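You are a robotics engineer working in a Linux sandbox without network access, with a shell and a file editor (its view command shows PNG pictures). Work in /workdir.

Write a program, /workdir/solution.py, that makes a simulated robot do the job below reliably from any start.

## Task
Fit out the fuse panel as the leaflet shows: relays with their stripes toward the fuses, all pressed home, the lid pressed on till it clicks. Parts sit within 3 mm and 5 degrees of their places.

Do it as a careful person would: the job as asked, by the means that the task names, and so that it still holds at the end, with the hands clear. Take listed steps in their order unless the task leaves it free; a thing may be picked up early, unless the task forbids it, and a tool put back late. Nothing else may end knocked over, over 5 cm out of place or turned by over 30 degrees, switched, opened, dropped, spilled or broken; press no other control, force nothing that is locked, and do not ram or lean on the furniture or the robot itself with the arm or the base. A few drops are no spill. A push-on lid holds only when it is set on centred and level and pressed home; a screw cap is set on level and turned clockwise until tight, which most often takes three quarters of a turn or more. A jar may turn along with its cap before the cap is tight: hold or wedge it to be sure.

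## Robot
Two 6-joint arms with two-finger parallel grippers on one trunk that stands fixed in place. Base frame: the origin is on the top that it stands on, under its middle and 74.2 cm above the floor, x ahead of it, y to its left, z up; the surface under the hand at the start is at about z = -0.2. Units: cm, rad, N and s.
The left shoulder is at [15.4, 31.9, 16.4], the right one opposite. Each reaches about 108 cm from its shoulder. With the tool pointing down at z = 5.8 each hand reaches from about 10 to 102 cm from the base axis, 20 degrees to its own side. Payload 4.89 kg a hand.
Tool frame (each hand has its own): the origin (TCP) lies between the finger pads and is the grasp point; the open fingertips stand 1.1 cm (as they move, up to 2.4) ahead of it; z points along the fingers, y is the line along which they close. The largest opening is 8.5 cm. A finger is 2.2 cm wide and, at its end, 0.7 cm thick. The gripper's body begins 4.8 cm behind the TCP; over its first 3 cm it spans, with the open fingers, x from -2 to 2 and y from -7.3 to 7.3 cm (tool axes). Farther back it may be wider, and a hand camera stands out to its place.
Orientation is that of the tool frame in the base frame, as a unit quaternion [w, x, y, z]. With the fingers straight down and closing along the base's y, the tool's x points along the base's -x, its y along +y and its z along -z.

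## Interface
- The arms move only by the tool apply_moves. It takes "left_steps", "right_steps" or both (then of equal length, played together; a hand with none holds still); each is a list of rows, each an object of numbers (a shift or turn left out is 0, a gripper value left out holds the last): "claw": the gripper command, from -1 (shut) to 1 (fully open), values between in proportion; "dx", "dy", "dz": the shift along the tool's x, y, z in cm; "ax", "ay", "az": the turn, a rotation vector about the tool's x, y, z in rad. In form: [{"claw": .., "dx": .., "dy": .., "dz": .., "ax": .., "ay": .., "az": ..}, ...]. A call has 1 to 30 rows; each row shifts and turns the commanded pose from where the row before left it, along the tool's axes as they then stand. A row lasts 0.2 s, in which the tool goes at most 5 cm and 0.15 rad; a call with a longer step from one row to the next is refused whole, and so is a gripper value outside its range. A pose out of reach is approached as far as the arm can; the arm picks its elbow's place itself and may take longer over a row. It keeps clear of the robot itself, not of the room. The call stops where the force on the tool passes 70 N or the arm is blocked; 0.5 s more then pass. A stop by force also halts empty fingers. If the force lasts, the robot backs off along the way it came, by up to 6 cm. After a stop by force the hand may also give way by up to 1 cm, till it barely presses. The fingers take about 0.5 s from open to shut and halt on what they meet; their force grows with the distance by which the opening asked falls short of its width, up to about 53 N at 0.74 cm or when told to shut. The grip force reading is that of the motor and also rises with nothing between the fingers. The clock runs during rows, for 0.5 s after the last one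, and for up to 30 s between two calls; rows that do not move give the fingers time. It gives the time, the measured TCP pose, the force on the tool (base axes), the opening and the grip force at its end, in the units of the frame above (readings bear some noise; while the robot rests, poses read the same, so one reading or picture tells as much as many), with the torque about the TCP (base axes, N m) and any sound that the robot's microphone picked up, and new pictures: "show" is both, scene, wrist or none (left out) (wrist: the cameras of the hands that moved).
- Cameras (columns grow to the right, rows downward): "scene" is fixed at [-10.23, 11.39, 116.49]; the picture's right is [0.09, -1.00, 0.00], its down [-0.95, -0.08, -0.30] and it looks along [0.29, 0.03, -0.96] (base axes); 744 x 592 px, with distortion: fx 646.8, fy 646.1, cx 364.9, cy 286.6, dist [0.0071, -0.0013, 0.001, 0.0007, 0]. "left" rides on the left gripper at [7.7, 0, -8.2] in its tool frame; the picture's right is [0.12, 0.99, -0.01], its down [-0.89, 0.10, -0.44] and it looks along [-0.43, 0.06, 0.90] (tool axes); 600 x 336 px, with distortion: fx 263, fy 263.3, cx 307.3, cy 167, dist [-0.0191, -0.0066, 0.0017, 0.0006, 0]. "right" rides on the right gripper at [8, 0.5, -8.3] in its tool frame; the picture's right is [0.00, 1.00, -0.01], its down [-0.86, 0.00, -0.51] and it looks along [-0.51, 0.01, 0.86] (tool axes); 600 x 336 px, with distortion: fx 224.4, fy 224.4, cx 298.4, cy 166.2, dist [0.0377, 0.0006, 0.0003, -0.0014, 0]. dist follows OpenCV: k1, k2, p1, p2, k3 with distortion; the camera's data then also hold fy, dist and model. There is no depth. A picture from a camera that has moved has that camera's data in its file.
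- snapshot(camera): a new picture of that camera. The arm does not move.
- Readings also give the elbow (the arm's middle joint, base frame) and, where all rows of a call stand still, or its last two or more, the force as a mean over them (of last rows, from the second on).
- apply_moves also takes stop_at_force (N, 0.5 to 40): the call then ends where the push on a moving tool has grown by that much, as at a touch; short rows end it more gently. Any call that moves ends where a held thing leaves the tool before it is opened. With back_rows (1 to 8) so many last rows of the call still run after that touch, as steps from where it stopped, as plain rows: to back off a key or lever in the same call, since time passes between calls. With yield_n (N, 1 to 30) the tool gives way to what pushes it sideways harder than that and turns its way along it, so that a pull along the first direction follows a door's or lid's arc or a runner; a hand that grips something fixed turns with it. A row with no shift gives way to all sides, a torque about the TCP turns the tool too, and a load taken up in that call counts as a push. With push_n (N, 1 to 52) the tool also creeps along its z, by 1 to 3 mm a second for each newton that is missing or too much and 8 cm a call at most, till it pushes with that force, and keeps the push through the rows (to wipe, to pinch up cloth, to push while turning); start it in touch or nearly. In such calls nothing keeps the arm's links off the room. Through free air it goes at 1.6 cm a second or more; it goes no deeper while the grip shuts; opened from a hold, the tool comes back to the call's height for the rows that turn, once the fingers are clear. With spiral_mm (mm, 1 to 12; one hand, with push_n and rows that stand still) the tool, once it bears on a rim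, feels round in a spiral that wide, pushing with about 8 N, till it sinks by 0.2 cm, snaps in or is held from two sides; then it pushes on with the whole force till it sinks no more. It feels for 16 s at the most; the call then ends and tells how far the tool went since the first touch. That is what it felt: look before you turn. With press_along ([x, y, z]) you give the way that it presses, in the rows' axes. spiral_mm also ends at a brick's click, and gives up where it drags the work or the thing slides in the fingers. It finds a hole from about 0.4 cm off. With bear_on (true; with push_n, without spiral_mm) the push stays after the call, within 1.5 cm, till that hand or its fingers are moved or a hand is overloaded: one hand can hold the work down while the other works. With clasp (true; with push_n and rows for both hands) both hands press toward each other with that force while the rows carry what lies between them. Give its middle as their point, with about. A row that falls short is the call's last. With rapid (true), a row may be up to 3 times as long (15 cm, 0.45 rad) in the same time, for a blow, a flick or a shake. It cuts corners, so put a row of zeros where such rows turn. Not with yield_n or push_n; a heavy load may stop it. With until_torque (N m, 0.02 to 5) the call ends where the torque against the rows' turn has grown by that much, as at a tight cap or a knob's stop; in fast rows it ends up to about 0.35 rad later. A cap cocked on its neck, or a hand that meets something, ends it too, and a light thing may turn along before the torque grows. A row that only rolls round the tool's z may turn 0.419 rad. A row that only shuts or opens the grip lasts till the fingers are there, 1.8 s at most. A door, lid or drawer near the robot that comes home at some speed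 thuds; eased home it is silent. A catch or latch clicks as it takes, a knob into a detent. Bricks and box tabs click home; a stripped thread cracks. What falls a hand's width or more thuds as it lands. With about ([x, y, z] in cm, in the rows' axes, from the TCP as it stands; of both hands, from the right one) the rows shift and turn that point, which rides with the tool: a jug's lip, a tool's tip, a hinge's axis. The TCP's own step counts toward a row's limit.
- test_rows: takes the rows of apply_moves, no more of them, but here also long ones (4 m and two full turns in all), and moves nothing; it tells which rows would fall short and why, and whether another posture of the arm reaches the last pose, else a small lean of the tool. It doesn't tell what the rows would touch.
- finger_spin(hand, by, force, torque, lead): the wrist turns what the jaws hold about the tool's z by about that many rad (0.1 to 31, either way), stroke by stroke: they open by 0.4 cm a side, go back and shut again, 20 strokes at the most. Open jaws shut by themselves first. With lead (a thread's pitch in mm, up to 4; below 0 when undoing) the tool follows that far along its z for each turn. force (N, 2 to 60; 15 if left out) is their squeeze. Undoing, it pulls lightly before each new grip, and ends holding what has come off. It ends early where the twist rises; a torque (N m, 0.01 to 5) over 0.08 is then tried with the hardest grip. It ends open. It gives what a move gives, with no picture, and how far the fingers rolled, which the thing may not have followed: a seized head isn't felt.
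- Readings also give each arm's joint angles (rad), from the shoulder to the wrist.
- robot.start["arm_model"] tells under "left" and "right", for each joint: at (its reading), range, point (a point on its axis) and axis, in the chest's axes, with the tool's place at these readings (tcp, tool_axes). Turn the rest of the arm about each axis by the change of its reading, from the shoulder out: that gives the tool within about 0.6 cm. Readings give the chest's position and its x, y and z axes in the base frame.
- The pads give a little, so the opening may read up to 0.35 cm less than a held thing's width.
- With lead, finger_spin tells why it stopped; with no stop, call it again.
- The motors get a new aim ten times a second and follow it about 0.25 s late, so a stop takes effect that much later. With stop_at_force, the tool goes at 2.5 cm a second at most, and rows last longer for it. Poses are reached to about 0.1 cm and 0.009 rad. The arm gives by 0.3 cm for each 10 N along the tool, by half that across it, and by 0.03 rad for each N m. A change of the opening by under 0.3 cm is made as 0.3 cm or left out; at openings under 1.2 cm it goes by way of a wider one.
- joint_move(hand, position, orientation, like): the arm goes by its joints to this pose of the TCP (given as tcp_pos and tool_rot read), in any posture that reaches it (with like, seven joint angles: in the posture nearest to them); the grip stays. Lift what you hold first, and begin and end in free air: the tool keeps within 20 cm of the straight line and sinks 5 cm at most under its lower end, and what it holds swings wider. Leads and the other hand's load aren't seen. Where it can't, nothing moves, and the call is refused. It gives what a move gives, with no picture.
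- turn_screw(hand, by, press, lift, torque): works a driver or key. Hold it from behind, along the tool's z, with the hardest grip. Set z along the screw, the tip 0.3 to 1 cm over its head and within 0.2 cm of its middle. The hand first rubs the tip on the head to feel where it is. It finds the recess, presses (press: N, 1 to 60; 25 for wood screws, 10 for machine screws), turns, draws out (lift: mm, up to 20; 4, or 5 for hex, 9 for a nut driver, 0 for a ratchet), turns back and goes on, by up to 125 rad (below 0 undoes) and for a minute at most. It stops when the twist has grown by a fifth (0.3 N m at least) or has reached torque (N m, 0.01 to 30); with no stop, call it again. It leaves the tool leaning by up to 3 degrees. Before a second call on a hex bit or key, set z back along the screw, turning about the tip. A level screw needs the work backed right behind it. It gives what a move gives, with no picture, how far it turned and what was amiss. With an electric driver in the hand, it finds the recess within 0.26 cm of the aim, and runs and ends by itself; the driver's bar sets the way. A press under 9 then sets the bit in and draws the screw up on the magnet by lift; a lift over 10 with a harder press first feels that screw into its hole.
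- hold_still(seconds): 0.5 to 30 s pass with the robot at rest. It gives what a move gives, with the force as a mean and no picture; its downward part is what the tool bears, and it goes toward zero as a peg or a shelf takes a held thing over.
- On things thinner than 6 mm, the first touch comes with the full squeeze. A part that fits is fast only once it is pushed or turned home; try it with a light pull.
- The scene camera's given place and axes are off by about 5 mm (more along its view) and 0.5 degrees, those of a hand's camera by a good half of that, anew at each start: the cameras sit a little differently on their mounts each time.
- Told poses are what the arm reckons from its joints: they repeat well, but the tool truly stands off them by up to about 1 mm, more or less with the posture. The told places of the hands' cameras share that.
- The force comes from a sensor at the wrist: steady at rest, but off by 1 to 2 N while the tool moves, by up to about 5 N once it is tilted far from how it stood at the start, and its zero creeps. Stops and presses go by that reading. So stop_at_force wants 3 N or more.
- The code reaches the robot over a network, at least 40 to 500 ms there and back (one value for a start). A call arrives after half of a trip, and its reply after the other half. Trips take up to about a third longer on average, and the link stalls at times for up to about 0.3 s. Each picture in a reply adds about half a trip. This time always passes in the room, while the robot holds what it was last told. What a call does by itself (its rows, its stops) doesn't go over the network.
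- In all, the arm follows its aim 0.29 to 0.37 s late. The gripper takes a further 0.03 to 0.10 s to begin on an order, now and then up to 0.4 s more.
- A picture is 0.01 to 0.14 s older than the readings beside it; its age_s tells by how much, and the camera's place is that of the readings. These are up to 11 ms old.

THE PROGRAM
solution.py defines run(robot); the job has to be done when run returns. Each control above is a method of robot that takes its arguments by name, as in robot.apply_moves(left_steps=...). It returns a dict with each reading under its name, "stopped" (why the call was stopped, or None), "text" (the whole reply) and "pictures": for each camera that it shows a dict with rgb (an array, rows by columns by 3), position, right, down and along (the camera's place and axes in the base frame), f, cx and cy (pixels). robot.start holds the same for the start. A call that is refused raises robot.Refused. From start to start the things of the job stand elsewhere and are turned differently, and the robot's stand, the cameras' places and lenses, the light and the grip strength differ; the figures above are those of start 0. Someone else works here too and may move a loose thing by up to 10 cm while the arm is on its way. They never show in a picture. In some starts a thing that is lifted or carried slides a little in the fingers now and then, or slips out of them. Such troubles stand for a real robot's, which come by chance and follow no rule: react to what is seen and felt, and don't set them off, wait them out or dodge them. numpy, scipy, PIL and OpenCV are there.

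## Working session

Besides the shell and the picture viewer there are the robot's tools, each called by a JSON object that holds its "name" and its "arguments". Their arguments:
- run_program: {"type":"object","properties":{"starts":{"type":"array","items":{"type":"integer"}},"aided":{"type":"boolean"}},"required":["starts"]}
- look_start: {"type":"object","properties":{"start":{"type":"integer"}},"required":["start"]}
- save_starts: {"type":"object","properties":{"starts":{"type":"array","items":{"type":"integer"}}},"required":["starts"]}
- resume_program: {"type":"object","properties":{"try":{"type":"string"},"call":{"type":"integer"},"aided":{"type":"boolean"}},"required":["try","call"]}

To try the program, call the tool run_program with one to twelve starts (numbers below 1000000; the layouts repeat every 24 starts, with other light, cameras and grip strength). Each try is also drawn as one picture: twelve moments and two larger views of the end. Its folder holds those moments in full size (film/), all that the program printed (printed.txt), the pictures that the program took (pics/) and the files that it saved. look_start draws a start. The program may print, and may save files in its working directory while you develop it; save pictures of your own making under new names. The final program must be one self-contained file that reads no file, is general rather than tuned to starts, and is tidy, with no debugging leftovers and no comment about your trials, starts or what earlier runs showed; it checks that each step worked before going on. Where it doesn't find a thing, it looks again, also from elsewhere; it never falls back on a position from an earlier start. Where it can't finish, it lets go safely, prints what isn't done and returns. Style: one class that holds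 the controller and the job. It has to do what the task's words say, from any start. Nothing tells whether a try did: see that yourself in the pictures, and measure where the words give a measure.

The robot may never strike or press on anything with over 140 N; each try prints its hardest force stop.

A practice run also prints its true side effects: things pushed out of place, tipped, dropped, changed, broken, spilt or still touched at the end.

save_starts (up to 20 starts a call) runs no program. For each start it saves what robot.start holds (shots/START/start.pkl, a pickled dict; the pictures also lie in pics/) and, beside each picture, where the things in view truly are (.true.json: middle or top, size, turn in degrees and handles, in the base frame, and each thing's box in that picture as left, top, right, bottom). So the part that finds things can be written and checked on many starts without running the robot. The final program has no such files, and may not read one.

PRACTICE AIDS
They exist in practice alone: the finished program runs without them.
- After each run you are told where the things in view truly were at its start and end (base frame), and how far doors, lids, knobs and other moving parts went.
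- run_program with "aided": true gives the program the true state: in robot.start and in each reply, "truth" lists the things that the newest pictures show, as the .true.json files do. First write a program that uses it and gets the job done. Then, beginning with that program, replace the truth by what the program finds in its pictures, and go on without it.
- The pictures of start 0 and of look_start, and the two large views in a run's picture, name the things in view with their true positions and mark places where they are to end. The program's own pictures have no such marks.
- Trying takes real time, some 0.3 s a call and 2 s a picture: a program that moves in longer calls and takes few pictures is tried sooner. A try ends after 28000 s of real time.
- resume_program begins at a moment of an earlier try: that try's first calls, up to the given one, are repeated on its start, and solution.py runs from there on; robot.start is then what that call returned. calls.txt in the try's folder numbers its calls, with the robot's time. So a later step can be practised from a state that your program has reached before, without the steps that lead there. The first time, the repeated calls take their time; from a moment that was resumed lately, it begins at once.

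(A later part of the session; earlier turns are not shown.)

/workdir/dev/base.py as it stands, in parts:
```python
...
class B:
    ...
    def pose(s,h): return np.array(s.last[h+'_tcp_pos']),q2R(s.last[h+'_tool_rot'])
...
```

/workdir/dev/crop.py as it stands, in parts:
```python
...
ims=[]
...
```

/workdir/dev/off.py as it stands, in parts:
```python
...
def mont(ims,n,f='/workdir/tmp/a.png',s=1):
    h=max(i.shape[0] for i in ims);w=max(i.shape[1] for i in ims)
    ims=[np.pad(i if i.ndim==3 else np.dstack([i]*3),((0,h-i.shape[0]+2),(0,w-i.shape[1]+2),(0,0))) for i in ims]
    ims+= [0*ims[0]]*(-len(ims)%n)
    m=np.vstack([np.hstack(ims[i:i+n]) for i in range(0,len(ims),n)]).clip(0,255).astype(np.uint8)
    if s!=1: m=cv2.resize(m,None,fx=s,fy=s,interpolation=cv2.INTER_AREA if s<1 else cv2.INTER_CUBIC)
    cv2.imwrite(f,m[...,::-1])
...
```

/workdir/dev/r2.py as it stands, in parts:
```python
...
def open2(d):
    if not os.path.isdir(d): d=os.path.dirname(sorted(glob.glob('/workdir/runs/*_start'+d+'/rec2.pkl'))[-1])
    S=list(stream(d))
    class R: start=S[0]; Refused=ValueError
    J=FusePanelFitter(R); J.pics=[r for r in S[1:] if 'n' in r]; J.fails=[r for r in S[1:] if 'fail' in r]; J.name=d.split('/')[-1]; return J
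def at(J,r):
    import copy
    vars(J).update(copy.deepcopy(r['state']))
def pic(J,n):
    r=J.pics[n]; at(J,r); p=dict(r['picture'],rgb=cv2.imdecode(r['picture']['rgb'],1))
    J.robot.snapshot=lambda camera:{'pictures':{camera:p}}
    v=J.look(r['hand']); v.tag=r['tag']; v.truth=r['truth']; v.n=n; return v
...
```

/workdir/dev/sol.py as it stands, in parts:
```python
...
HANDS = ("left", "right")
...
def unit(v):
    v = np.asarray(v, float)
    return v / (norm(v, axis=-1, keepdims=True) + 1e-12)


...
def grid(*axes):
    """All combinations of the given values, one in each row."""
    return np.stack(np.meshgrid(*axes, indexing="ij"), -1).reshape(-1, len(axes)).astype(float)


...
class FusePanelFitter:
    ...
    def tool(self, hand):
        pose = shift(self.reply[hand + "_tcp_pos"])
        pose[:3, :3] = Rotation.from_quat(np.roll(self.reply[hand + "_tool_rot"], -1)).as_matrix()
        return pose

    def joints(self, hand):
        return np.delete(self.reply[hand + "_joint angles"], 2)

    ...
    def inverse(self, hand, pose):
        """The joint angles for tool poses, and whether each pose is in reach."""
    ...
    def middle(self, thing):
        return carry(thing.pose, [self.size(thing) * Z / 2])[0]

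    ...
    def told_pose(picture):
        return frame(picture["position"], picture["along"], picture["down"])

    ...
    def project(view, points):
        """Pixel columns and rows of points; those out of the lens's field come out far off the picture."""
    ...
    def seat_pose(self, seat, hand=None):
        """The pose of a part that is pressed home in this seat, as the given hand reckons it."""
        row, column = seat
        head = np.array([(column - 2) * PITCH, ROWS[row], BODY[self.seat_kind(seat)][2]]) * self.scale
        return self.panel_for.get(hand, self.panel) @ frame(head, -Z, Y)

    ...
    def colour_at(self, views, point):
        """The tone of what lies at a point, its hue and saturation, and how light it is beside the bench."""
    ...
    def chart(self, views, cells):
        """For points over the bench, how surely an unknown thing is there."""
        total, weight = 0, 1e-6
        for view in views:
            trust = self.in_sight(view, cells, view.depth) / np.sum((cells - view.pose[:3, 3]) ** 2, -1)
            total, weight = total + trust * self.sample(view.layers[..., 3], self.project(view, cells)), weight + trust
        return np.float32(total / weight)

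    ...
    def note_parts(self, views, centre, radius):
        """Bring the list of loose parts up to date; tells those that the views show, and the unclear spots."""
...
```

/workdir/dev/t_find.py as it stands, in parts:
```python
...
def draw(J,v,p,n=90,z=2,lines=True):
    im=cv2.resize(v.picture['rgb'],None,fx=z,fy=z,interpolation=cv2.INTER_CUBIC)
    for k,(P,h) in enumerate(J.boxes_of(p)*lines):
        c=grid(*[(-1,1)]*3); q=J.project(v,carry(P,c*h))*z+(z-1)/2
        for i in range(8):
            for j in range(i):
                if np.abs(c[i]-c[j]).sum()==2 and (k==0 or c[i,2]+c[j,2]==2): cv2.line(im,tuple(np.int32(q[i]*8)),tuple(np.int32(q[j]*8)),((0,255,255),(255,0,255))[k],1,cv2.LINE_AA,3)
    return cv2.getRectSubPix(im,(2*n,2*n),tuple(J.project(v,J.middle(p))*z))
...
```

{"name": "run_program", "arguments": {"starts": [93,94,95,72,73,74,75,79,80,82,85,86]}}

```text
start 93: the program ran to its end; ended at 1693 s after 781 calls; force stops 0; side effects: none; picture: runs/025_start93/film.png
truly, at the start (base frame, cm): blade fuse middle [17.1, 14.6, 0.2], turned 165.0 degrees; blade fuse middle [39.0, 38.1, 0.2], turned 122.0 degrees; blade fuse middle [48.1, 19.9, 0.2], turned 23.0 degrees; blade fuse middle [12.8, 21.6, 0.2], turned 157.0 degrees; blade fuse middle [41.4, 32.2, 0.2], turned -21.0 degrees; blade fuse middle [32.6, 47.7, 0.2], turned -99.0 degrees; blade fuse middle [41.2, 5.5, 0.2], turned -138.0 degrees; blade fuse middle [40.1, 12.6, 0.2], turned 77.0 degrees; cube relay middle [18.2, -9.6, 1.1], turned -117.0 degrees; cube relay middle [13.0, -21.5, 1.1], turned -4.0 degrees; cube relay middle [17.2, 4.1, 1.1], turned -149.0 degrees; cube relay middle [9.4, -4.7, 1.1], turned 11.0 degrees; panel lid middle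 [47.9, -28.3, 3.0], turned 0.0 degrees; fuse panel leaflet middle [63.2, 4.7, 12.7], turned -88.0 degrees; relay holder middle [27.4, -24.2, 0.7], turned -139.0 degrees; fuse holder middle [28.8, 33.2, 0.7], turned -97.0 degrees
truly, at the end (base frame, cm): blade fuse middle [22.6, 5.4, 4.0], turned 92.0 degrees; blade fuse middle [26.3, 2.0, 4.0], turned 92.0 degrees; blade fuse middle [22.8, -1.6, 3.9], turned 92.0 degrees; blade fuse middle [26.2, 9.0, 3.9], turned 92.0 degrees; blade fuse middle [22.4, 12.4, 4.0], turned 92.0 degrees; blade fuse middle [22.5, 8.9, 3.9], turned 92.0 degrees; blade fuse middle [26.4, -1.6, 4.0], turned -88.0 degrees; blade fuse middle [26.2, 5.5, 3.9], turned -88.0 degrees; blade fuse middle [22.7, 1.8, 4.0], turned -88.0 degrees; blade fuse middle [26.0, 12.5, 4.0], turned 92.0 degrees; cube relay middle [30.6, 2.1, 4.2], turned -89.0 degrees; cube relay middle [30.3, 12.6, 4.2], turned -89.0 degrees; cube relay middle [30.4, 9.1, 4.2], turned -88.0 degrees; cube relay middle [30.5, 5.6, 4.3], turned -89.0 degrees; cube relay middle [30.7, -1.4, 4.3], turned -88.0 degrees; panel lid middle [26.6, 5.5, 5.4], turned 92.0 degrees
fit_seat[(0, 0)]: the relay is no longer where it was
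fit_seat[(0, 1)]: no camera can be brought to look there
fit_seat[(0, 1)]: the hand was held up on the way down
fit_seat[(0, 1)]: no camera can be brought to look there
fit_seat[(0, 1)]: no camera can be brought to look there
The panel is fitted out and its lid is on.
sim 1692 real 1568 pics 171

start 94: the program ran to its end; ended at 1451 s after 734 calls; force stops 2, the hardest at 70 N; side effects: none; picture: runs/025_start94/film.png
truly, at the start (base frame, cm): blade fuse middle [39.6, 23.9, -0.4], turned -4.0 degrees; blade fuse middle [30.8, 48.3, -0.4], turned -113.0 degrees; blade fuse middle [26.5, 22.9, -0.4], turned 146.0 degrees; blade fuse middle [8.4, 3.2, -0.4], turned 41.0 degrees; blade fuse middle [33.0, 24.2, -0.4], turned -69.0 degrees; blade fuse middle [8.1, 12.6, -0.4], turned 90.0 degrees; blade fuse middle [42.3, 33.9, -0.4], turned -27.0 degrees; blade fuse middle [-0.3, 30.6, -0.4], turned 116.0 degrees; blade fuse middle [23.4, -3.8, -0.2], turned 97.0 degrees; cube relay middle [41.6, 14.7, 0.6], turned 148.0 degrees; cube relay middle [41.5, -1.2, 0.6], turned -23.0 degrees; cube relay middle [36.0, 8.4, 0.6], turned -155.0 degrees; cube relay middle [7.0, -12.9, 0.6], turned 166.0 degrees; cube relay middle [15.1, -8.7, 0.6], turned 69.0 degrees; panel lid middle [42.6, -24.2, 2.5], turned -116.0 degrees; fuse panel leaflet middle [60.3, 16.5, 11.7], turned -84.0 degrees
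truly, at the end (base frame, cm): blade fuse middle [23.9, 4.4, 3.6], turned -81.0 degrees; blade fuse middle [19.5, 7.4, 3.5], turned -81.0 degrees; blade fuse middle [18.4, 14.6, 3.5], turned 99.0 degrees; blade fuse middle [22.8, 11.6, 3.5], turned 99.0 degrees; blade fuse middle [20.6, 0.2, 3.5], turned 99.0 degrees; blade fuse middle [24.5, 0.8, 3.6], turned 99.0 degrees; blade fuse middle [19.0, 11.1, 3.5], turned 99.0 degrees; blade fuse middle [23.4, 8.0, 3.6], turned -81.0 degrees; blade fuse middle [22.3, 15.2, 3.5], turned -81.0 degrees; blade fuse middle [20.1, 3.8, 3.5], turned -81.0 degrees; cube relay middle [28.3, 5.0, 3.8], turned -81.0 degrees; cube relay middle [26.6, 15.9, 3.8], turned -81.0 degrees; cube relay middle [27.1, 12.3, 3.9], turned -81.0 degrees; cube relay middle [28.9, 1.4, 3.9], turned -81.0 degrees; cube relay middle [27.7, 8.7, 3.9], turned -81.0 degrees; panel lid middle [23.7, 8.1, 5.0], turned -81.0 degrees
fit_seat[(1, 3)]: no camera can be brought to look there
fit_seat[(1, 3)]: no camera can be brought to look there
fit_seat[(1, 3)]: no camera can be brought to look there
fit_seat[(1, 3)]: no camera can be brought to look there
fit_seat[(2, 2)]: no camera can be brought to look there
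The panel is fitted out and its lid is on.
sim 1451 real 1409 pics 170

start 95: the program ran to its end; ended at 2098 s after 963 calls; force stops 0; side effects: fp fuse3 is still touched; picture: runs/025_start95/film.png
truly, at the start (base frame, cm): blade fuse middle [52.9, 32.5, 0.0], turned -131.0 degrees; blade fuse middle [33.5, 47.7, 0.0], turned 1.0 degrees; blade fuse middle [45.5, 9.3, 0.0], turned -159.0 degrees; blade fuse middle [14.1, 28.3, 0.0], turned 27.0 degrees; blade fuse middle [47.1, -4.2, 0.0], turned -135.0 degrees; blade fuse middle [41.5, 15.8, 0.0], turned 138.0 degrees; blade fuse middle [38.8, 39.9, 0.0], turned 82.0 degrees; blade fuse middle [9.9, 23.2, 0.0], turned 65.0 degrees; blade fuse middle [15.5, 17.1, 0.0], turned 169.0 degrees; blade fuse middle [21.3, 20.7, 0.0], turned -104.0 degrees; cube relay middle [29.1, -42.6, 0.9], turned -143.0 degrees; cube relay middle [45.0, -11.1, 0.9], turned -41.0 degrees; cube relay middle [27.0, -19.9, 0.9], turned 42.0 degrees; cube relay middle [4.9, -12.6, 0.9], turned 108.0 degrees; panel lid middle [38.2, -24.5, 2.8], turned -89.0 degrees; fuse panel leaflet middle [64.1, 1.1, 12.5], turned -92.0 degrees
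truly, at the end (base frame, cm): blade fuse middle [47.0, 25.2, 11.7], turned -56.0 degrees; blade fuse middle [46.2, 24.0, 0.0], turned -60.0 degrees; blade fuse middle [46.2, 5.6, 0.0], turned -88.0 degrees; blade fuse middle [14.1, 28.3, 0.0], turned 27.0 degrees; blade fuse middle [44.9, -4.0, 0.0], turned -60.0 degrees; blade fuse middle [41.5, 15.8, 0.0], turned 138.0 degrees; blade fuse middle [38.8, 39.9, 0.0], turned 82.0 degrees; blade fuse middle [9.9, 23.2, 0.0], turned 65.0 degrees; blade fuse middle [15.5, 17.1, 0.0], turned 169.0 degrees; blade fuse middle [21.3, 20.7, 0.0], turned -104.0 degrees; cube relay middle [34.1, 11.1, 4.0], turned -97.0 degrees; cube relay middle [32.8, 0.6, 4.1], turned -97.0 degrees; cube relay middle [33.7, 7.6, 4.0], turned -96.0 degrees; cube relay middle [33.0, -3.1, 4.9], turned -97.0 degrees; cube relay middle [33.3, 4.1, 4.0], turned -97.0 degrees; panel lid middle [38.2, -24.5, 2.8], turned -89.0 degrees
id not arrive: it fell short
fit_seat[(0, 4)]: the right hand did not arrive: it fell short
fit_seat[(0, 4)]: the right hand did not arrive: it fell short
fit_seat[(0, 4)]: the right hand did not arrive: it fell short
fit_seat[(0, 4)]: the right hand did not arrive: it fell short
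fit_seat[(0, 4)]: the right hand did not arrive: it fell short
fit_seat[(1, 0)]: the right hand did not arrive: it fell short
fit_seat[(1, 0)]: the right hand did not arrive: it fell short
fit_seat[(1, 0)]: the right hand did not arrive: it fell short
fit_seat[(1, 0)]: the right hand did not arrive: it fell short
fit_seat[(1, 1)]: the right hand did not arrive: it fell short
fit_seat[(1, 1)]: the right hand did not arrive: it fell short
fit_seat[(1, 1)]: the right hand did not arrive: it fell short
fit_seat[(1, 1)]: the right hand did not arrive: it fell short
fit_seat[(1, 2)]: the right hand did not arrive: it fell short
fit_seat[(1, 2)]: the right hand did not arrive: stopped in row 1 (right hand): the arm was blocked (arm near the robot's body); the commanded pose is now the measured one
fit_seat[(1, 2)]: the right hand did not arrive: it fell short
fit_seat[(1, 2)]: the right hand did not arrive: it fell short
fit_seat[(1, 3)]: the right hand did not arrive: it fell short
fit_seat[(1, 3)]: the right hand did not arrive: it fell short
fit_seat[(1, 3)]: the right hand did not arrive: it fell short
fit_seat[(1, 3)]: the right hand did not arrive: it fell short
fit_seat[(1, 4)]: the right hand did not arrive: it fell short
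fit_seat[(1, 4)]: the right hand did not arrive: it fell short
fit_seat[(1, 4)]: the right hand did not arrive: it fell short
fit_seat[(1, 4)]: the right hand did not arrive: it fell short
fit_seat[(0, 4)]: the right hand did not arrive: it fell short
fit_seat[(0, 4)]: the right hand did not arrive: it fell short
fit_seat[(0, 4)]: the right hand did not arrive: it fell short
fit_seat[(0, 4)]: the right hand did not arrive: it fell short
stand_clear[]: the right hand did not arrive: it fell short
stand_clear[]: the right hand did not arrive: it fell short
stand_clear[]: the right hand did not arrive: it fell short
Not done: the relay in row 1, place 5; the fuse in row 2, place 1; the fuse in row 2, place 2; the fuse in row 2, place 3; the fuse in row 2, place 4; the fuse in row 2, place 5; the fuse in row 3, place 1; the fuse in row 3, place 2; the fuse in row 3, place 3; the fuse in row 3, place 4; the fuse in row 3, place 5; the lid
sim 2097 real 1938 pics 317

start 72: the program ran to its end; ended at 1549 s after 727 calls; force stops 0; side effects: none; picture: runs/025_start72/film.png
truly, at the start (base frame, cm): blade fuse middle [19.5, 40.2, 0.3], turned -63.0 degrees; blade fuse middle [43.0, 6.1, 0.3], turned -10.0 degrees; blade fuse middle [49.4, 29.4, 0.3], turned 141.0 degrees; blade fuse middle [36.9, 51.4, 0.3], turned 166.0 degrees; blade fuse middle [37.2, 24.2, 2.2], turned 13.0 degrees; blade fuse middle [26.1, 20.8, 0.3], turned -10.0 degrees; blade fuse middle [43.6, 16.3, 0.3], turned 116.0 degrees; blade fuse middle [53.6, 42.6, 0.3], turned 92.0 degrees; cube relay middle [8.8, -25.6, 1.2], turned 131.0 degrees; cube relay middle [18.5, -6.8, 1.2], turned -19.0 degrees; cube relay middle [45.4, -1.4, 1.2], turned -173.0 degrees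; cube relay middle [35.5, -7.9, 1.2], turned -29.0 degrees; cube relay middle [23.6, -34.3, 1.2], turned 140.0 degrees; panel lid middle [35.5, -22.6, 3.2], turned 70.0 degrees; fuse panel leaflet middle [62.6, 11.2, 13.8], turned -97.0 degrees; fuse holder middle [34.8, 35.7, 0.8], turned -99.0 degrees
truly, at the end (base frame, cm): blade fuse middle [27.9, 4.2, 4.3], turned -99.0 degrees; blade fuse middle [24.5, 8.5, 4.3], turned 81.0 degrees; blade fuse middle [25.7, 15.9, 4.3], turned 81.0 degrees; blade fuse middle [23.3, 1.0, 4.3], turned 81.0 degrees; blade fuse middle [29.0, 11.5, 4.3], turned 81.0 degrees; blade fuse middle [25.1, 12.2, 4.3], turned -99.0 degrees; blade fuse middle [27.3, 0.4, 4.3], turned -99.0 degrees; blade fuse middle [28.4, 7.8, 4.3], turned 81.0 degrees; blade fuse middle [29.6, 15.3, 4.3], turned 81.0 degrees; blade fuse middle [23.9, 4.7, 4.3], turned -99.0 degrees; cube relay middle [32.4, 3.5, 4.6], turned -99.0 degrees; cube relay middle [34.2, 14.7, 4.6], turned -99.0 degrees; cube relay middle [33.6, 10.8, 4.6], turned -99.0 degrees; cube relay middle [31.8, -0.3, 4.6], turned -99.0 degrees; cube relay middle [33.0, 7.2, 4.6], turned -99.0 degrees; panel lid middle [28.8, 7.8, 5.8], turned 81.0 degrees
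fit_seat[(0, 0)]: the jaws did not close on the relay
fit_seat[(2, 1)]: the fuse does not go into its socket
The panel is fitted out and its lid is on.
sim 1549 real 1523 pics 171

start 73: the program ran to its end; ended at 1696 s after 804 calls; force stops 1, the hardest at 70 N; side effects: none; picture: runs/025_start73/film.png
truly, at the start (base frame, cm): blade fuse middle [32.4, 2.2, 0.2], turned 91.0 degrees; blade fuse middle [39.4, 1.6, 0.2], turned 110.0 degrees; blade fuse middle [7.8, -7.1, 0.2], turned 45.0 degrees; blade fuse middle [5.6, 13.8, 0.2], turned 72.0 degrees; blade fuse middle [43.5, 27.4, 0.2], turned -62.0 degrees; blade fuse middle [35.5, 19.9, 0.2], turned 88.0 degrees; blade fuse middle [6.7, 7.1, 0.2], turned -39.0 degrees; blade fuse middle [16.2, -3.2, 0.2], turned 118.0 degrees; blade fuse middle [16.7, 5.1, 0.2], turned 80.0 degrees; blade fuse middle [32.1, 30.9, 0.2], turned -144.0 degrees; cube relay middle [11.7, -15.1, 1.1], turned -53.0 degrees; cube relay middle [38.8, -21.3, 1.1], turned 31.0 degrees; cube relay middle [20.9, -30.0, 1.1], turned 96.0 degrees; cube relay middle [46.4, -2.6, 1.1], turned 92.0 degrees; cube relay middle [45.9, -9.1, 1.1], turned -113.0 degrees; panel lid middle [42.3, -39.3, 2.9], turned 101.0 degrees
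truly, at the end (base frame, cm): blade fuse middle [24.2, -11.7, 3.9], turned -79.0 degrees; blade fuse middle [28.5, -14.4, 3.9], turned 101.0 degrees; blade fuse middle [25.6, -18.7, 3.9], turned 101.0 degrees; blade fuse middle [22.9, -4.8, 3.9], turned -79.0 degrees; blade fuse middle [27.2, -7.6, 3.9], turned -79.0 degrees; blade fuse middle [29.2, -17.9, 3.9], turned 101.0 degrees; blade fuse middle [23.5, -8.3, 3.9], turned -79.0 degrees; blade fuse middle [27.9, -11.0, 3.9], turned 101.0 degrees; blade fuse middle [24.9, -15.2, 3.9], turned -79.0 degrees; blade fuse middle [26.5, -4.1, 3.9], turned -79.0 degrees; cube relay middle [32.7, -13.6, 4.2], turned -79.0 degrees; cube relay middle [30.7, -3.3, 4.2], turned -78.0 degrees; cube relay middle [31.3, -6.7, 4.3], turned -79.0 degrees; cube relay middle [33.4, -17.1, 4.2], turned -78.0 degrees; cube relay middle [32.0, -10.1, 4.2], turned -79.0 degrees; panel lid middle [28.2, -10.9, 5.3], turned 101.0 degrees
fit_seat[(0, 4)]: the jaws did not close on the relay
The panel is fitted out and its lid is on.
sim 1695 real 1563 pics 163

start 74: the program ran to its end; ended at 1650 s after 706 calls; force stops 1, the hardest at 70 N; side effects: none; picture: runs/025_start74/film.png
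truly, at the start (base frame, cm): blade fuse middle [39.0, 3.2, -0.4], turned -59.0 degrees; blade fuse middle [42.8, 13.7, -0.4], turned 32.0 degrees; blade fuse middle [45.7, -1.2, -0.4], turned -39.0 degrees; blade fuse middle [14.4, 12.7, -0.4], turned 59.0 degrees; blade fuse middle [46.0, 24.8, -0.4], turned 163.0 degrees; blade fuse middle [17.5, 18.9, -0.4], turned 70.0 degrees; blade fuse middle [19.5, 33.2, -0.4], turned -61.0 degrees; blade fuse middle [41.8, 31.4, -0.4], turned -74.0 degrees; blade fuse middle [41.0, 21.2, -0.4], turned 176.0 degrees; blade fuse middle [11.5, -5.7, -0.4], turned 24.0 degrees; cube relay middle [13.7, -19.1, 0.6], turned -112.0 degrees; cube relay middle [21.6, -11.6, 0.6], turned 6.0 degrees; cube relay middle [12.8, -26.0, 0.6], turned -143.0 degrees; cube relay middle [31.3, -8.7, 0.6], turned 36.0 degrees; cube relay middle [29.5, -26.7, 0.6], turned -80.0 degrees; panel lid middle [45.4, -20.9, 2.5], turned -96.0 degrees
truly, at the end (base frame, cm): blade fuse middle [22.7, 4.9, 3.5], turned 89.0 degrees; blade fuse middle [26.5, 1.1, 3.5], turned 89.0 degrees; blade fuse middle [26.7, 8.5, 3.5], turned 89.0 degrees; blade fuse middle [22.9, 12.2, 3.5], turned 89.0 degrees; blade fuse middle [22.6, -2.4, 3.5], turned -91.0 degrees; blade fuse middle [22.8, 8.5, 3.6], turned -91.0 degrees; blade fuse middle [26.4, -2.6, 3.5], turned 89.0 degrees; blade fuse middle [26.6, 4.8, 3.6], turned -91.0 degrees; blade fuse middle [26.8, 12.2, 3.5], turned -91.0 degrees; blade fuse middle [22.7, 1.2, 3.5], turned 89.0 degrees; cube relay middle [31.0, 1.0, 3.9], turned -91.0 degrees; cube relay middle [31.2, 12.0, 3.8], turned -92.0 degrees; cube relay middle [31.1, 8.4, 3.9], turned -91.0 degrees; cube relay middle [31.1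, 4.7, 3.9], turned -91.0 degrees; cube relay middle [30.9, -2.6, 3.8], turned -91.0 degrees; panel lid middle [27.0, 4.8, 5.0], turned -91.0 degrees
fit_seat[(1, 0)]: the hands find no place to meet
The panel is fitted out and its lid is on.
sim 1649 real 1495 pics 157

start 75: the program ran to its end; ended at 1362 s after 672 calls; force stops 0; side effects: none; picture: runs/025_start75/film.png
truly, at the start (base frame, cm): blade fuse middle [22.0, 34.9, -0.4], turned -15.0 degrees; blade fuse middle [18.3, 10.7, -0.4], turned -102.0 degrees; blade fuse middle [49.2, 35.4, -0.4], turned -85.0 degrees; blade fuse middle [24.8, 25.5, -0.4], turned 63.0 degrees; blade fuse middle [49.5, 18.9, -0.4], turned 105.0 degrees; blade fuse middle [40.3, 15.1, -0.4], turned -8.0 degrees; blade fuse middle [42.1, 41.7, -0.4], turned -38.0 degrees; blade fuse middle [41.8, 8.2, -0.4], turned 17.0 degrees; blade fuse middle [49.3, 6.7, -0.4], turned -116.0 degrees; cube relay middle [10.4, -28.1, 0.5], turned 62.0 degrees; cube relay middle [28.6, -8.6, 0.5], turned -32.0 degrees; cube relay middle [47.4, -6.9, 0.5], turned -126.0 degrees; cube relay middle [45.8, 0.1, 0.5], turned 136.0 degrees; cube relay middle [26.9, -14.1, 0.5], turned 143.0 degrees; panel lid middle [42.2, -24.0, 2.3], turned -78.0 degrees; fuse panel leaflet middle [63.6, -6.0, 12.8], turned -94.0 degrees
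truly, at the end (base frame, cm): blade fuse middle [28.9, 3.3, 3.4], turned 87.0 degrees; blade fuse middle [25.4, 7.1, 3.3], turned 87.0 degrees; blade fuse middle [29.3, 10.4, 3.3], turned 87.0 degrees; blade fuse middle [25.8, 14.2, 3.3], turned 87.0 degrees; blade fuse middle [25.0, -0.1, 3.3], turned 87.0 degrees; blade fuse middle [25.6, 10.6, 3.4], turned 87.0 degrees; blade fuse middle [28.7, -0.2, 3.3], turned 87.0 degrees; blade fuse middle [29.1, 6.9, 3.3], turned -93.0 degrees; blade fuse middle [29.5, 14.0, 3.4], turned -93.0 degrees; blade fuse middle [25.2, 3.5, 3.4], turned 87.0 degrees; cube relay middle [33.2, 3.1, 3.7], turned -93.0 degrees; cube relay middle [33.9, 13.8, 3.7], turned -93.0 degrees; cube relay middle [33.6, 10.2, 3.7], turned -93.0 degrees; cube relay middle [33.0, -0.5, 3.7], turned -93.0 degrees; cube relay middle [33.4, 6.6, 3.6], turned -93.0 degrees; panel lid middle [29.5, 6.8, 4.8], turned -93.0 degrees
fit_seat[(2, 2)]: the hands find no place to meet
The panel is fitted out and its lid is on.
sim 1361 real 1326 pics 157

start 79: the program ran to its end; ended at 1280 s after 630 calls; force stops 0; side effects: none; picture: runs/025_start79/film.png
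truly, at the start (base frame, cm): 
truly, at the end (base frame, cm): blade fuse middle [19.6, 0.7, 4.2], turned 84.0 degrees; blade fuse middle [23.0, -3.1, 4.2], turned 84.0 degrees; blade fuse middle [18.9, -6.3, 4.2], turned -96.0 degrees; blade fuse middle [20.3, 7.9, 4.1], turned 84.0 degrees; blade fuse middle [23.7, 4.0, 4.1], turned 84.0 degrees; blade fuse middle [19.9, 4.4, 4.2], turned -96.0 degrees; blade fuse middle [22.6, -6.7, 4.1], turned 84.0 degrees; blade fuse middle [23.3, 0.4, 4.2], turned 84.0 degrees; blade fuse middle [19.2, -2.8, 4.2], turned 84.0 degrees; blade fuse middle [24.0, 7.5, 4.2], turned 84.0 degrees; cube relay middle [27.3, -3.6, 4.4], turned -96.0 degrees; cube relay middle [28.3, 7.0, 4.5], turned -96.0 degrees; cube relay middle [28.0, 3.5, 4.5], turned -96.0 degrees; cube relay middle [26.9, -7.2, 4.5], turned -96.0 degrees; cube relay middle [27.6, 0.0, 4.5], turned -96.0 degrees; panel lid middle [23.7, 0.3, 5.6], turned 84.0 degrees
fit_seat[(0, 2)]: the relay is no longer where it was
The panel is fitted out and its lid is on.
sim 1279 real 1285 pics 162

start 80: the program ran to its end; ended at 1364 s after 758 calls; force stops 1, the hardest at 70 N; side effects: none; picture: runs/025_start80/film.png
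truly, at the start (base frame, cm): blade fuse middle [46.0, 3.1, -0.3], turned -105.0 degrees; blade fuse middle [17.6, 7.4, -0.3], turned 98.0 degrees; blade fuse middle [43.0, 14.9, -0.3], turned 23.0 degrees; blade fuse middle [19.3, -8.5, -0.3], turned -44.0 degrees; blade fuse middle [15.8, -19.4, -0.3], turned -10.0 degrees; blade fuse middle [24.1, -1.0, -0.3], turned -152.0 degrees; blade fuse middle [41.2, 21.6, -0.3], turned 71.0 degrees; blade fuse middle [39.5, 2.9, -0.3], turned 83.0 degrees; blade fuse middle [20.9, 1.5, -0.3], turned -91.0 degrees; blade fuse middle [42.0, -10.1, -0.3], turned 168.0 degrees; cube relay middle [35.6, -30.4, 0.7], turned 30.0 degrees; cube relay middle [20.2, -59.8, 0.7], turned 163.0 degrees; cube relay middle [42.1, -22.9, 0.7], turned -49.0 degrees; cube relay middle [42.1, -30.7, 0.7], turned 7.0 degrees; cube relay middle [19.7, -49.4, 0.7], turned -125.0 degrees; panel lid middle [56.9, -47.4, 2.6], turned -37.0 degrees
truly, at the end (base frame, cm): blade fuse middle [30.9, -18.7, 3.7], turned -83.0 degrees; blade fuse middle [26.5, -15.4, 3.7], turned 97.0 degrees; blade fuse middle [27.5, -22.8, 3.7], turned -83.0 degrees; blade fuse middle [29.9, -11.2, 3.7], turned -83.0 degrees; blade fuse middle [25.5, -8.0, 3.7], turned 97.0 degrees; blade fuse middle [26.0, -11.7, 3.7], turned 97.0 degrees; blade fuse middle [31.4, -22.3, 3.7], turned -83.0 degrees; blade fuse middle [30.4, -14.9, 3.7], turned -83.0 degrees; blade fuse middle [27.0, -19.2, 3.7], turned -83.0 degrees; blade fuse middle [29.5, -7.5, 3.7], turned 97.0 degrees; cube relay middle [34.1, -6.8, 4.1], turned -83.0 degrees; cube relay middle [35.4, -18.0, 4.1], turned -83.0 degrees; cube relay middle [34.5, -10.6, 4.0], turned -83.0 degrees; cube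 relay middle [34.9, -14.3, 4.0], turned -83.0 degrees; cube relay middle [35.9, -21.7, 4.1], turned -82.0 degrees; panel lid middle [30.8, -14.9, 5.3], turned 97.0 degrees
The panel is fitted out and its lid is on.
sim 1363 real 1329 pics 155

start 82: the program ran to its end; ended at 1455 s after 729 calls; force stops 1, the hardest at 70 N; side effects: none; picture: runs/025_start82/film.png
truly, at the start (base frame, cm): blade fuse middle [37.9, 16.8, 0.3], turned 67.0 degrees; blade fuse middle [44.1, 7.0, 0.3], turned 175.0 degrees; blade fuse middle [43.8, 1.2, 0.3], turned 29.0 degrees; blade fuse middle [43.7, 16.8, 0.3], turned -82.0 degrees; blade fuse middle [19.2, 32.7, 0.3], turned -55.0 degrees; blade fuse middle [28.4, 37.4, 0.3], turned -173.0 degrees; blade fuse middle [7.4, 7.3, 0.3], turned -144.0 degrees; cube relay middle [31.4, -21.5, 1.2], turned -30.0 degrees; cube relay middle [11.3, -16.5, 1.2], turned -157.0 degrees; cube relay middle [33.3, -14.1, 1.2], turned -21.0 degrees; cube relay middle [10.1, -2.1, 1.2], turned -23.0 degrees; cube relay middle [13.4, 4.8, 1.2], turned -57.0 degrees; panel lid middle [36.9, -38.8, 3.1], turned 175.0 degrees; fuse panel leaflet middle [62.5, -8.4, 13.5], turned -101.0 degrees; relay holder middle [22.2, -25.9, 0.8], turned -108.0 degrees; fuse holder middle [37.4, 31.4, 0.8], turned -102.0 degrees
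truly, at the end (base frame, cm): blade fuse middle [25.9, 4.8, 4.2], turned 78.0 degrees; blade fuse middle [28.9, 0.4, 4.2], turned 78.0 degrees; blade fuse middle [30.4, 7.5, 4.1], turned 78.0 degrees; blade fuse middle [27.4, 11.9, 4.2], turned 78.0 degrees; blade fuse middle [24.3, -2.4, 4.2], turned 78.0 degrees; blade fuse middle [26.6, 8.3, 4.1], turned 78.0 degrees; blade fuse middle [28.1, -3.2, 4.1], turned 78.0 degrees; blade fuse middle [29.6, 3.9, 4.2], turned -102.0 degrees; blade fuse middle [31.1, 11.0, 4.3], turned 78.0 degrees; blade fuse middle [25.1, 1.2, 4.2], turned -102.0 degrees; cube relay middle [35.4, 10.1, 4.5], turned -102.0 degrees; cube relay middle [33.2, -0.6, 4.5], turned -102.0 degrees; cube relay middle [34.7, 6.6, 4.4], turned -103.0 degrees; cube relay middle [33.9, 3.0, 4.4], turned -102.0 degrees; cube relay middle [32.4, -4.2, 4.4], turned -102.0 degrees; panel lid middle [30.0, 3.8, 5.7], turned -102.0 degrees
fit_seat[(0, 0)]: the relay is no longer where it was
The panel is fitted out and its lid is on.
sim 1455 real 1390 pics 163

start 85: the program ran to its end; ended at 1510 s after 779 calls; force stops 0; side effects: none; picture: runs/025_start85/film.png
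truly, at the start (base frame, cm): blade fuse middle [48.7, 11.2, 0.4], turned -37.0 degrees; blade fuse middle [57.4, 32.5, 0.4], turned -51.0 degrees; blade fuse middle [51.9, 49.3, 0.4], turned -53.0 degrees; blade fuse middle [32.1, 19.3, 1.0], turned -169.0 degrees; blade fuse middle [26.3, 28.0, 0.4], turned -33.0 degrees; blade fuse middle [38.4, 48.9, 0.4], turned -96.0 degrees; blade fuse middle [43.7, 28.1, 0.4], turned 33.0 degrees; blade fuse middle [38.7, 20.5, 0.4], turned 65.0 degrees; cube relay middle [11.0, 3.5, 1.3], turned -113.0 degrees; cube relay middle [31.4, -38.0, 1.3], turned -91.0 degrees; cube relay middle [45.2, -1.3, 1.3], turned 118.0 degrees; cube relay middle [22.6, -13.8, 1.3], turned -120.0 degrees; cube relay middle [40.4, 6.3, 1.3], turned 132.0 degrees; panel lid middle [37.3, -19.7, 3.2], turned 94.0 degrees; fuse panel leaflet middle [61.2, -12.4, 14.3], turned -101.0 degrees; fuse holder middle [36.5, 35.0, 0.9], turned -103.0 degrees
truly, at the end (base frame, cm): blade fuse middle [24.7, 8.5, 4.1], turned 77.0 degrees; blade fuse middle [27.5, 4.2, 4.1], turned 77.0 degrees; blade fuse middle [29.1, 11.1, 4.2], turned -103.0 degrees; blade fuse middle [26.3, 15.4, 4.2], turned 77.0 degrees; blade fuse middle [23.1, 1.6, 4.2], turned 77.0 degrees; blade fuse middle [25.5, 11.9, 4.1], turned 77.0 degrees; blade fuse middle [26.7, 0.7, 4.1], turned 77.0 degrees; blade fuse middle [28.3, 7.6, 4.2], turned 77.0 degrees; blade fuse middle [23.9, 5.1, 4.1], turned 77.0 degrees; blade fuse middle [29.9, 14.5, 4.1], turned 77.0 degrees; cube relay middle [31.8, 3.2, 4.5], turned -102.0 degrees; cube relay middle [34.1, 13.6, 4.5], turned -103.0 degrees; cube relay middle [33.3, 10.2, 4.4], turned -103.0 degrees; cube relay middle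 [32.6, 6.8, 4.5], turned -103.0 degrees; cube relay middle [31.0, -0.3, 4.5], turned -103.0 degrees; panel lid middle [28.7, 7.6, 5.6], turned 77.0 degrees
fit_seat[(2, 0)]: the hands find no place to meet
The panel is fitted out and its lid is on.
sim 1509 real 1463 pics 163

start 86: the program ran to its end; ended at 1601 s after 833 calls; force stops 1, the hardest at 70 N; side effects: none; picture: runs/025_start86/film.png
truly, at the start (base frame, cm): blade fuse middle [10.4, 1.1, 0.2], turned -155.0 degrees; blade fuse middle [9.3, 11.5, 0.2], turned -20.0 degrees; blade fuse middle [6.7, -6.8, 0.2], turned -153.0 degrees; blade fuse middle [12.9, -19.9, 0.2], turned 95.0 degrees; blade fuse middle [37.5, 7.5, 0.2], turned 115.0 degrees; blade fuse middle [2.4, 17.3, 0.2], turned 64.0 degrees; blade fuse middle [23.1, 2.5, 0.3], turned -109.0 degrees; blade fuse middle [39.1, -12.6, 0.2], turned -169.0 degrees; blade fuse middle [40.0, -0.5, 0.2], turned -44.0 degrees; cube relay middle [33.2, -30.9, 1.1], turned -57.0 degrees; cube relay middle [10.5, -13.1, 1.1], turned -65.0 degrees; cube relay middle [36.8, -54.1, 1.1], turned -133.0 degrees; panel lid middle [45.3, -31.1, 3.1], turned -86.0 degrees; fuse panel leaflet middle [62.4, -4.7, 13.6], turned -77.0 degrees; relay holder middle [29.2, -40.4, 0.7], turned -76.0 degrees
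truly, at the end (base frame, cm): blade fuse middle [22.0, -12.3, 4.2], turned 104.0 degrees; blade fuse middle [26.7, -15.0, 4.1], turned 104.0 degrees; blade fuse middle [25.0, -7.8, 4.2], turned 104.0 degrees; blade fuse middle [23.8, -19.5, 4.1], turned 104.0 degrees; blade fuse middle [20.3, -5.1, 4.1], turned -76.0 degrees; blade fuse middle [27.6, -18.6, 4.1], turned -76.0 degrees; blade fuse middle [21.2, -8.8, 4.2], turned -76.0 degrees; blade fuse middle [25.8, -11.4, 4.1], turned 104.0 degrees; blade fuse middle [24.1, -4.2, 4.1], turned 104.0 degrees; blade fuse middle [22.9, -15.9, 4.1], turned 104.0 degrees; cube relay middle [28.4, -3.1, 4.5], turned -76.0 degrees; cube relay middle [31.1, -13.9, 4.4], turned -76.0 degrees; cube relay middle [29.3, -6.7, 4.4], turned -76.0 degrees; cube relay middle [31.9, -17.5, 4.4], turned -77.0 degrees; cube relay middle [30.2, -10.4, 4.5], turned -76.0 degrees; panel lid middle [26.2, -11.3, 5.6], turned -76.0 degrees
The panel is fitted out and its lid is on.
sim 1600 real 1528 pics 164
```

```bash
cd /workdir; awk '/fit_seat \(0, 4\)/{f=1} f' runs/025_start95/log.txt | cut -c1-170 | head -42; echo ...; grep -n '!!' runs/025_start95/log.txt | cut -c1-130 | head -24
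```

```text
 514  523 fit_seat (0, 4) call 245 pic 58
 524  532  note_parts pics[58, 59] [ 26.63 -20.25   1.02] 8 -> [relay[ 26.6 -20.3   1. ] q0.69 L0.08]
 524  533  plan_grasp relay[ 26.6 -20.3   1. ] q0.69 L0.08 -> right c0.8 o4.4
 524  533  pick_up relay[ 26.6 -20.3   1. ] q0.69 L0.08 right c0.8 o4.4 call 249 pic 60
 535  541  hand_over right call 254 pic 61
 535  541   plan_meeting right -> c3.2 [47. 26. 12.]
 548  553   measure_grip right pics[61, 62] [ 0.2  -0.13  0.04] [-0.08 -0.01 -0.03]
 548  554   plan_meeting right -> c-8.2 [47. 27. 12.]
 560  566   measure_grip left pics[63, 64] [ 0.13 -0.05  0.09] [-0.05 -0.05  0.08]
 560  566  plug_in left (0, 4) call 268 pic 65
 572  578   measure_grip left pics[65] [ 0. -0.  0.] [ 0.  0. -0.]
 576  594    *call 275 left {'push_n': 12, 'spiral_mm': 4} it sank and bears again, or is held from two sides; the comm None [32.81, -3.1, 8.07] F [-0.4, -0.2, 1.6] w 2.6
 589  596    *call 277 left {}  None [32.8, -3.13, 7.98] F [-5.5, 2.8, 21.2] w 2.67 []
 591  598    *call 278 left {}  None [32.79, -3.11, 7.98] F [-5.9, 3.3, 33.2] w 2.67 []
 598  603    is_held_in left -> True
 598  603   feel_in left [32.41 -2.97  5.87] 1.10 -> True
 603  608    *call 286 left {'stop_at_force': 6} the force on the tool changed by as much as was asked; the c None [32.43, -2.92, 9.48] F [-0.2, 0.0, 0.9] w 0.0 []
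 606  611    *call 288 left {}  None [32.33, -2.89, 9.35] F [-4.7, 7.2, 19.5] w 0.0 []
 607  612    *call 289 left {}  None [32.34, -2.87, 9.3] F [-9.8, 10.7, 31.0] w 0.0 []
 609  614    *call 290 left {}  None [32.25, -2.78, 9.23] F [-12.6, 11.5, 40.4] w 0.0 []
 610  615    *call 291 left {}  None [32.24, -2.78, 9.21] F [-18.4, 13.9, 49.8] w 0.0 []
 612  617    *call 292 left {}  None [32.22, -2.78, 9.19] F [-20.2, 16.0, 59.9] w 0.0 []
 617  620   press_on left [32.41 -2.97  5.87] 1.10 -> False
 617  620   !! plug_in the relay did not go home call 294 pic 66
 617  620 fit_seat (0, 4) call 294 pic 66
 626  631  note_parts pics[66, 67, 68] [32.41 -2.97  0.71] 22 -> [fuse[46.8 -3.8  0.1] q0.87 h138, fuse[45.5 10.   0.1] q0.88 h138, fuse[42.1 16.4  0.1] q0.75 h21]+1
 636  639  note_parts pics[69, 70] [ 32.02 -18.66   5.51] 8 -> [] ?1
 646  649  note_parts pics[71, 72, 73] [ 32.02 -18.66   0.71] 22 -> [fuse[46.7 -3.8  0.1] q0.87 h134]
 659  662  note_parts pics[74, 75, 76] [ -3.01 -33.01   0.71] 22 -> []
 672  673  note_parts pics[77, 78, 79] [-3.01 32.99  0.71] 22 -> [fuse[10.6 22.9  0.1] q0.82 h4, fuse[14.5 27.8  0.1] q0.86 h138]
 686  684  note_parts pics[80, 81, 82] [ -3.01 -51.01   0.71] 22 -> []
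 695  693  note_parts pics[83, 84, 85] [-3.01 50.99  0.71] 22 -> []
 717  713  note_parts pics[86, 87, 88] [ 14.99 -51.01   0.71] 22 -> []
 729  724  note_parts pics[89, 90, 91] [14.99 50.99  0.71] 22 -> [fuse[33.5 47.1  0.1] q0.84 h50]
 729  724  survey  call 348 pic 92
 780  770   note_parts pics[92, 93, 94, 95, 96, 97, 98, 99, 100, 101, 102, 103] [29.35  4.56  3.46] 99 -> [fuse[46.7 -3.9  0.1] q0.88 h136, fuse[45.2  9.8  0.1] q0.87 h13
 801  786  note_parts pics[104, 105, 106] [ -3.01 -33.01   0.71] 22 -> []
 814  797  note_parts pics[107, 108, 109] [-3.01 32.99  0.71] 22 -> [fuse[10.6 22.9  0.1] q0.83 h4, fuse[14.5 27.8  0.1] q0.89 h139]
 814  797  !! fit_seat the part is not to be found call 386 pic 110
 814  797 fit_seat (0, 4) call 386 pic 110
 824  806  note_parts pics[110, 111, 112] [ -3.01 -51.01   0.71] 22 -> []
 832  814  note_parts pics[113, 114, 115] [-3.01 50.99  0.71] 22 -> []
...
117: 617  620   !! plug_in the relay did not go home call 294 pic 66
132: 814  797  !! fit_seat the part is not to be found call 386 pic 110
146:1026  995  !! fit_seat the part is not to be found call 479 pic 152
156:1159 1118  !! fit_seat the part is not to be found call 540 pic 182
167:1298 1240  !! fit_seat the part is not to be found call 606 pic 213
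171:1376 1307  !! fit_seat the right hand did not arrive: it fell short call 638 pic 227
174:1390 1321  !! fit_seat the right hand did not arrive: it fell short call 646 pic 230
177:1411 1339  !! fit_seat the right hand did not arrive: it fell short call 655 pic 233
181:1453 1373   !! survey the right hand did not arrive: it fell short call 676 pic 242
184:1480 1393   !! survey the right hand did not arrive: it fell short call 691 pic 248
187:1508 1413   !! survey the right hand did not arrive: it fell short call 706 pic 254
190:1535 1434   !! survey the right hand did not arrive: it fell short call 721 pic 260
193:1560 1455   !! survey the right hand did not arrive: it fell short call 736 pic 266
196:1589 1478   !! survey the right hand did not arrive: it fell short call 751 pic 272
199:1616 1501   !! survey the right hand did not arrive: it fell short call 766 pic 278
202:1644 1524   !! survey the right hand did not arrive: it fell short call 781 pic 284
207:1663 1540   !! pick_up the right hand did not arrive: it fell short call 788 pic 286
212:1685 1562   !! pick_up the right hand did not arrive: it fell short call 795 pic 288
217:1711 1586   !! pick_up the right hand did not arrive: it fell short call 803 pic 290
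222:1729 1600   !! pick_up the right hand did not arrive: it fell short call 810 pic 292
227:1745 1612   !! pick_up the right hand did not arrive: it fell short call 817 pic 294
234:1777 1640   !! hand_over the right hand did not arrive: it fell short call 831 pic 297
242:1820 1675   !! hand_over the right hand did not arrive: it fell short call 850 pic 300
250:1864 1708   !! hand_over the right hand did not arrive: it fell short call 869 pic 303
```

```bash
cd /workdir && cat dev/crop.py; cat > dev/t_x.py <<'EOF'
import sys,time; sys.path.insert(0,'/workdir/dev')
from r2 import *
np.set_printoptions(precision=2,suppress=True,linewidth=200)
J=open2('95'); ims=[]
for n in (61,62,63,64,65):
    v=pic(J,n); h=[h for h in HANDS if J.held[h]][0]; p=J.held[h]; p.pose=J.tool(h)@p.grip; ims.append(draw(J,v,p,75,2.6)); print(n,h,p.width,p.grip[:3,3],Rotation.from_matrix(p.grip[:3,:3]).as_rotvec())
g=p.grip
for n in (63,64):
    v=pic(J,n); p=J.held[h]; p.pose=J.tool(h)@g; ims.append(draw(J,v,p,75,2.6))
v=pic(J,66); p.pose=J.seat_pose((0,4),v.hand); ims.append(draw(J,v,p,75,2.6))
mont(ims,4)
for r in J.fails[4:9]:
    at(J,r); print(r['fail'][:30],J.joints('right'),J.inverse('right',J.tool('right')),J.tool('right')[:3,3])
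EOF
python3 dev/t_x.py
```

```text
import sys; sys.path.insert(0,'/workdir/dev')
from r2 import *
# crop.py START:x,y,z:n,n,n ...
ims=[]
for a in sys.argv[1:]:
    d,pt,ns=a.split(':'); J=open2(d); pt=np.array(eval(pt),float)
    for n in map(int,ns.split(',')):
        v=pic(J,n); c=J.project(v,pt); k=3.; M=np.float32([[k,0,180-k*c[0]],[0,k,180-k*c[1]]]); im=cv2.warpAffine(v.picture['rgb'][...,::-1],M,(360,360),flags=cv2.INTER_CUBIC)
        for p in J.parts+[Item(kind=t.kind,pose=J.tool(h)@t.grip) for h,t in J.held.items() if t]:
            for (P,half),col in zip(J.boxes_of(p),((255,255,0),(255,0,255))):
                C=grid(*[(-1,1)]*3); q=np.int32(J.project(v,carry(P,C*half))*k+M[:,2])
                for i in range(8):
                    for j in range(i):
                        if abs(C[i]-C[j]).sum()==2 and abs(q).max()<3000: cv2.line(im,tuple(map(int,q[i])),tuple(map(int,q[j])),col,1)
        T=[t for t in v.truth or [] if 'centre' in t and norm(t['centre']-pt)<5]
        print(d,n,[(t['name'],t['centre'],t.get('tilt')) for t in T]); cv2.putText(im,'%s %d'%(d,n),(5,20),0,.6,(0,255,0),2); ims.append(im)
c=min(len(ims),5); ims+=[0*ims[0]]*(-len(ims)%c); cv2.imwrite('/workdir/tmp/a.png',np.vstack([np.hstack(ims[i:i+c]) for i in range(0,len(ims),c)]))
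61 right 2.65 [ 2.47 -0.    2.31] [-0.   -1.57  0.  ]
62 right 2.65 [ 2.47 -0.    2.31] [-0.   -1.57  0.  ]
63 left 2.72 [-0.01 -0.    1.28] [-0.01  0.    3.14]
64 left 2.72 [-0.01 -0.    1.28] [-0.01  0.    3.14]
65 left 2.72 [-0.13  0.05  1.37] [-0.07  0.07 -3.06]
the part is not to be found [1.09 0.9  0.74 1.75 1.08 2.35] (array([1.09, 0.9 , 0.74, 1.74, 1.08, 2.35]), np.True_) [23.51 44.42 19.96]
the right hand did not arrive: [ 2.96 -0.74  2.42  1.5   1.91  0.1 ] (array([-3.32, -0.74,  2.42,  1.5 ,  1.91,  0.1 ]), np.False_) [-10.82 -44.42  19.35]
the right hand did not arrive: [ 2.96 -0.74  2.42  1.5   1.91  0.09] (array([-3.32, -0.74,  2.42,  1.5 ,  1.91,  0.09]), np.False_) [-10.87 -44.47  19.37]
the right hand did not arrive: [ 2.96 -0.74  2.42  1.5   1.91  0.08] (array([-3.32, -0.74,  2.42,  1.5 ,  1.91,  0.08]), np.False_) [-10.79 -44.52  19.35]
the right hand did not arrive: [ 2.96 -0.75  2.42  1.5   1.9   0.07] (array([-3.32, -0.75,  2.42,  1.5 ,  1.9 ,  0.07]), np.False_) [-10.66 -44.65  19.37]
```

View /workdir/tmp/a.png

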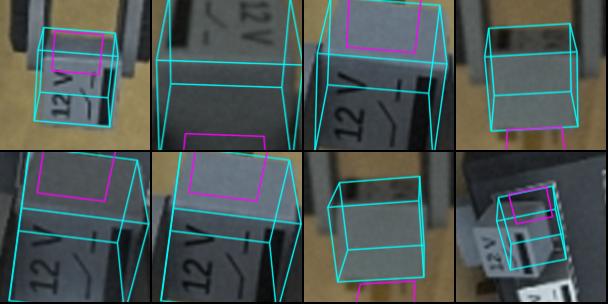

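```bash
cd /workdir && cat > dev/t_x.py <<'EOF'
import sys,time; sys.path.insert(0,'/workdir/dev')
from r2 import *
J=open2('95'); pt=np.array([32.7,-3,4.8]); C=[]
for r in J.pics[66:]:
    p=r['picture']; v=Item(picture=p,pose=J.told_pose(p)); c=J.project(v,pt); d=v.pose[:3,3]-pt
    if 40<c[0]<560 and 30<c[1]<230 and norm(d)<36: C.append((norm(d),r['n'],unit(d)))
C.sort(key=lambda c:c[0]); S=[]
for c in C:
    if all(norm(c[2]-s[2])>.35 for s in S): S.append(c)
ims=[]
for d,n,u in S[:8]:
    v=pic(J,n); c=J.project(v,pt); k=d/7; M=np.float32([[k,0,160-k*c[0]],[0,k,160-k*c[1]]]); im=cv2.warpAffine(np.uint8(255*(v.picture['rgb'][...,::-1]/255)**.7),M,(320,320),flags=cv2.INTER_CUBIC)
    cv2.putText(im,'%d %s'%(n,v.pose[:3,3].round()),(5,20),0,.5,(0,255,0),1); ims.append(im)
ims+=[0*ims[0]]*(-len(ims)%4); cv2.imwrite('/workdir/tmp/a.png',np.vstack([np.hstack(ims[i:i+4]) for i in range(0,len(ims),4)]))
V=[pic(J,n) for n in (66,67,68)]; f=J.fit_part
np.set_printoptions(precision=2,suppress=True,linewidth=200)
def g(views,point):
    p=f(views,point); print(point,p and (p.kind,p.quality,J.middle(p))); return p
J.fit_part=g; J.note_parts(V,pt,8); print(J.chart(V,pt+grid((-1,0,1),(-1,0,1),[-0.5])), J.colour_at(V,pt+1.5*Z), J.wood)
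EOF
python3 dev/t_x.py
```

```text
[0.18 0.16 0.09 0.07 0.14 0.13 0.25 0.54 0.13] namespace(tone=array([ 4.78, -0.06,  0.09]), hue=np.float64(-2.5002892800617267), saturation=np.float64(0.1693242668425594), light=np.float64(-0.031036376953125)) {'left': array([ 4.89,  0.13, -0.28], dtype=float32), 'right': array([ 4.78,  0.14, -0.24], dtype=float32)}
```

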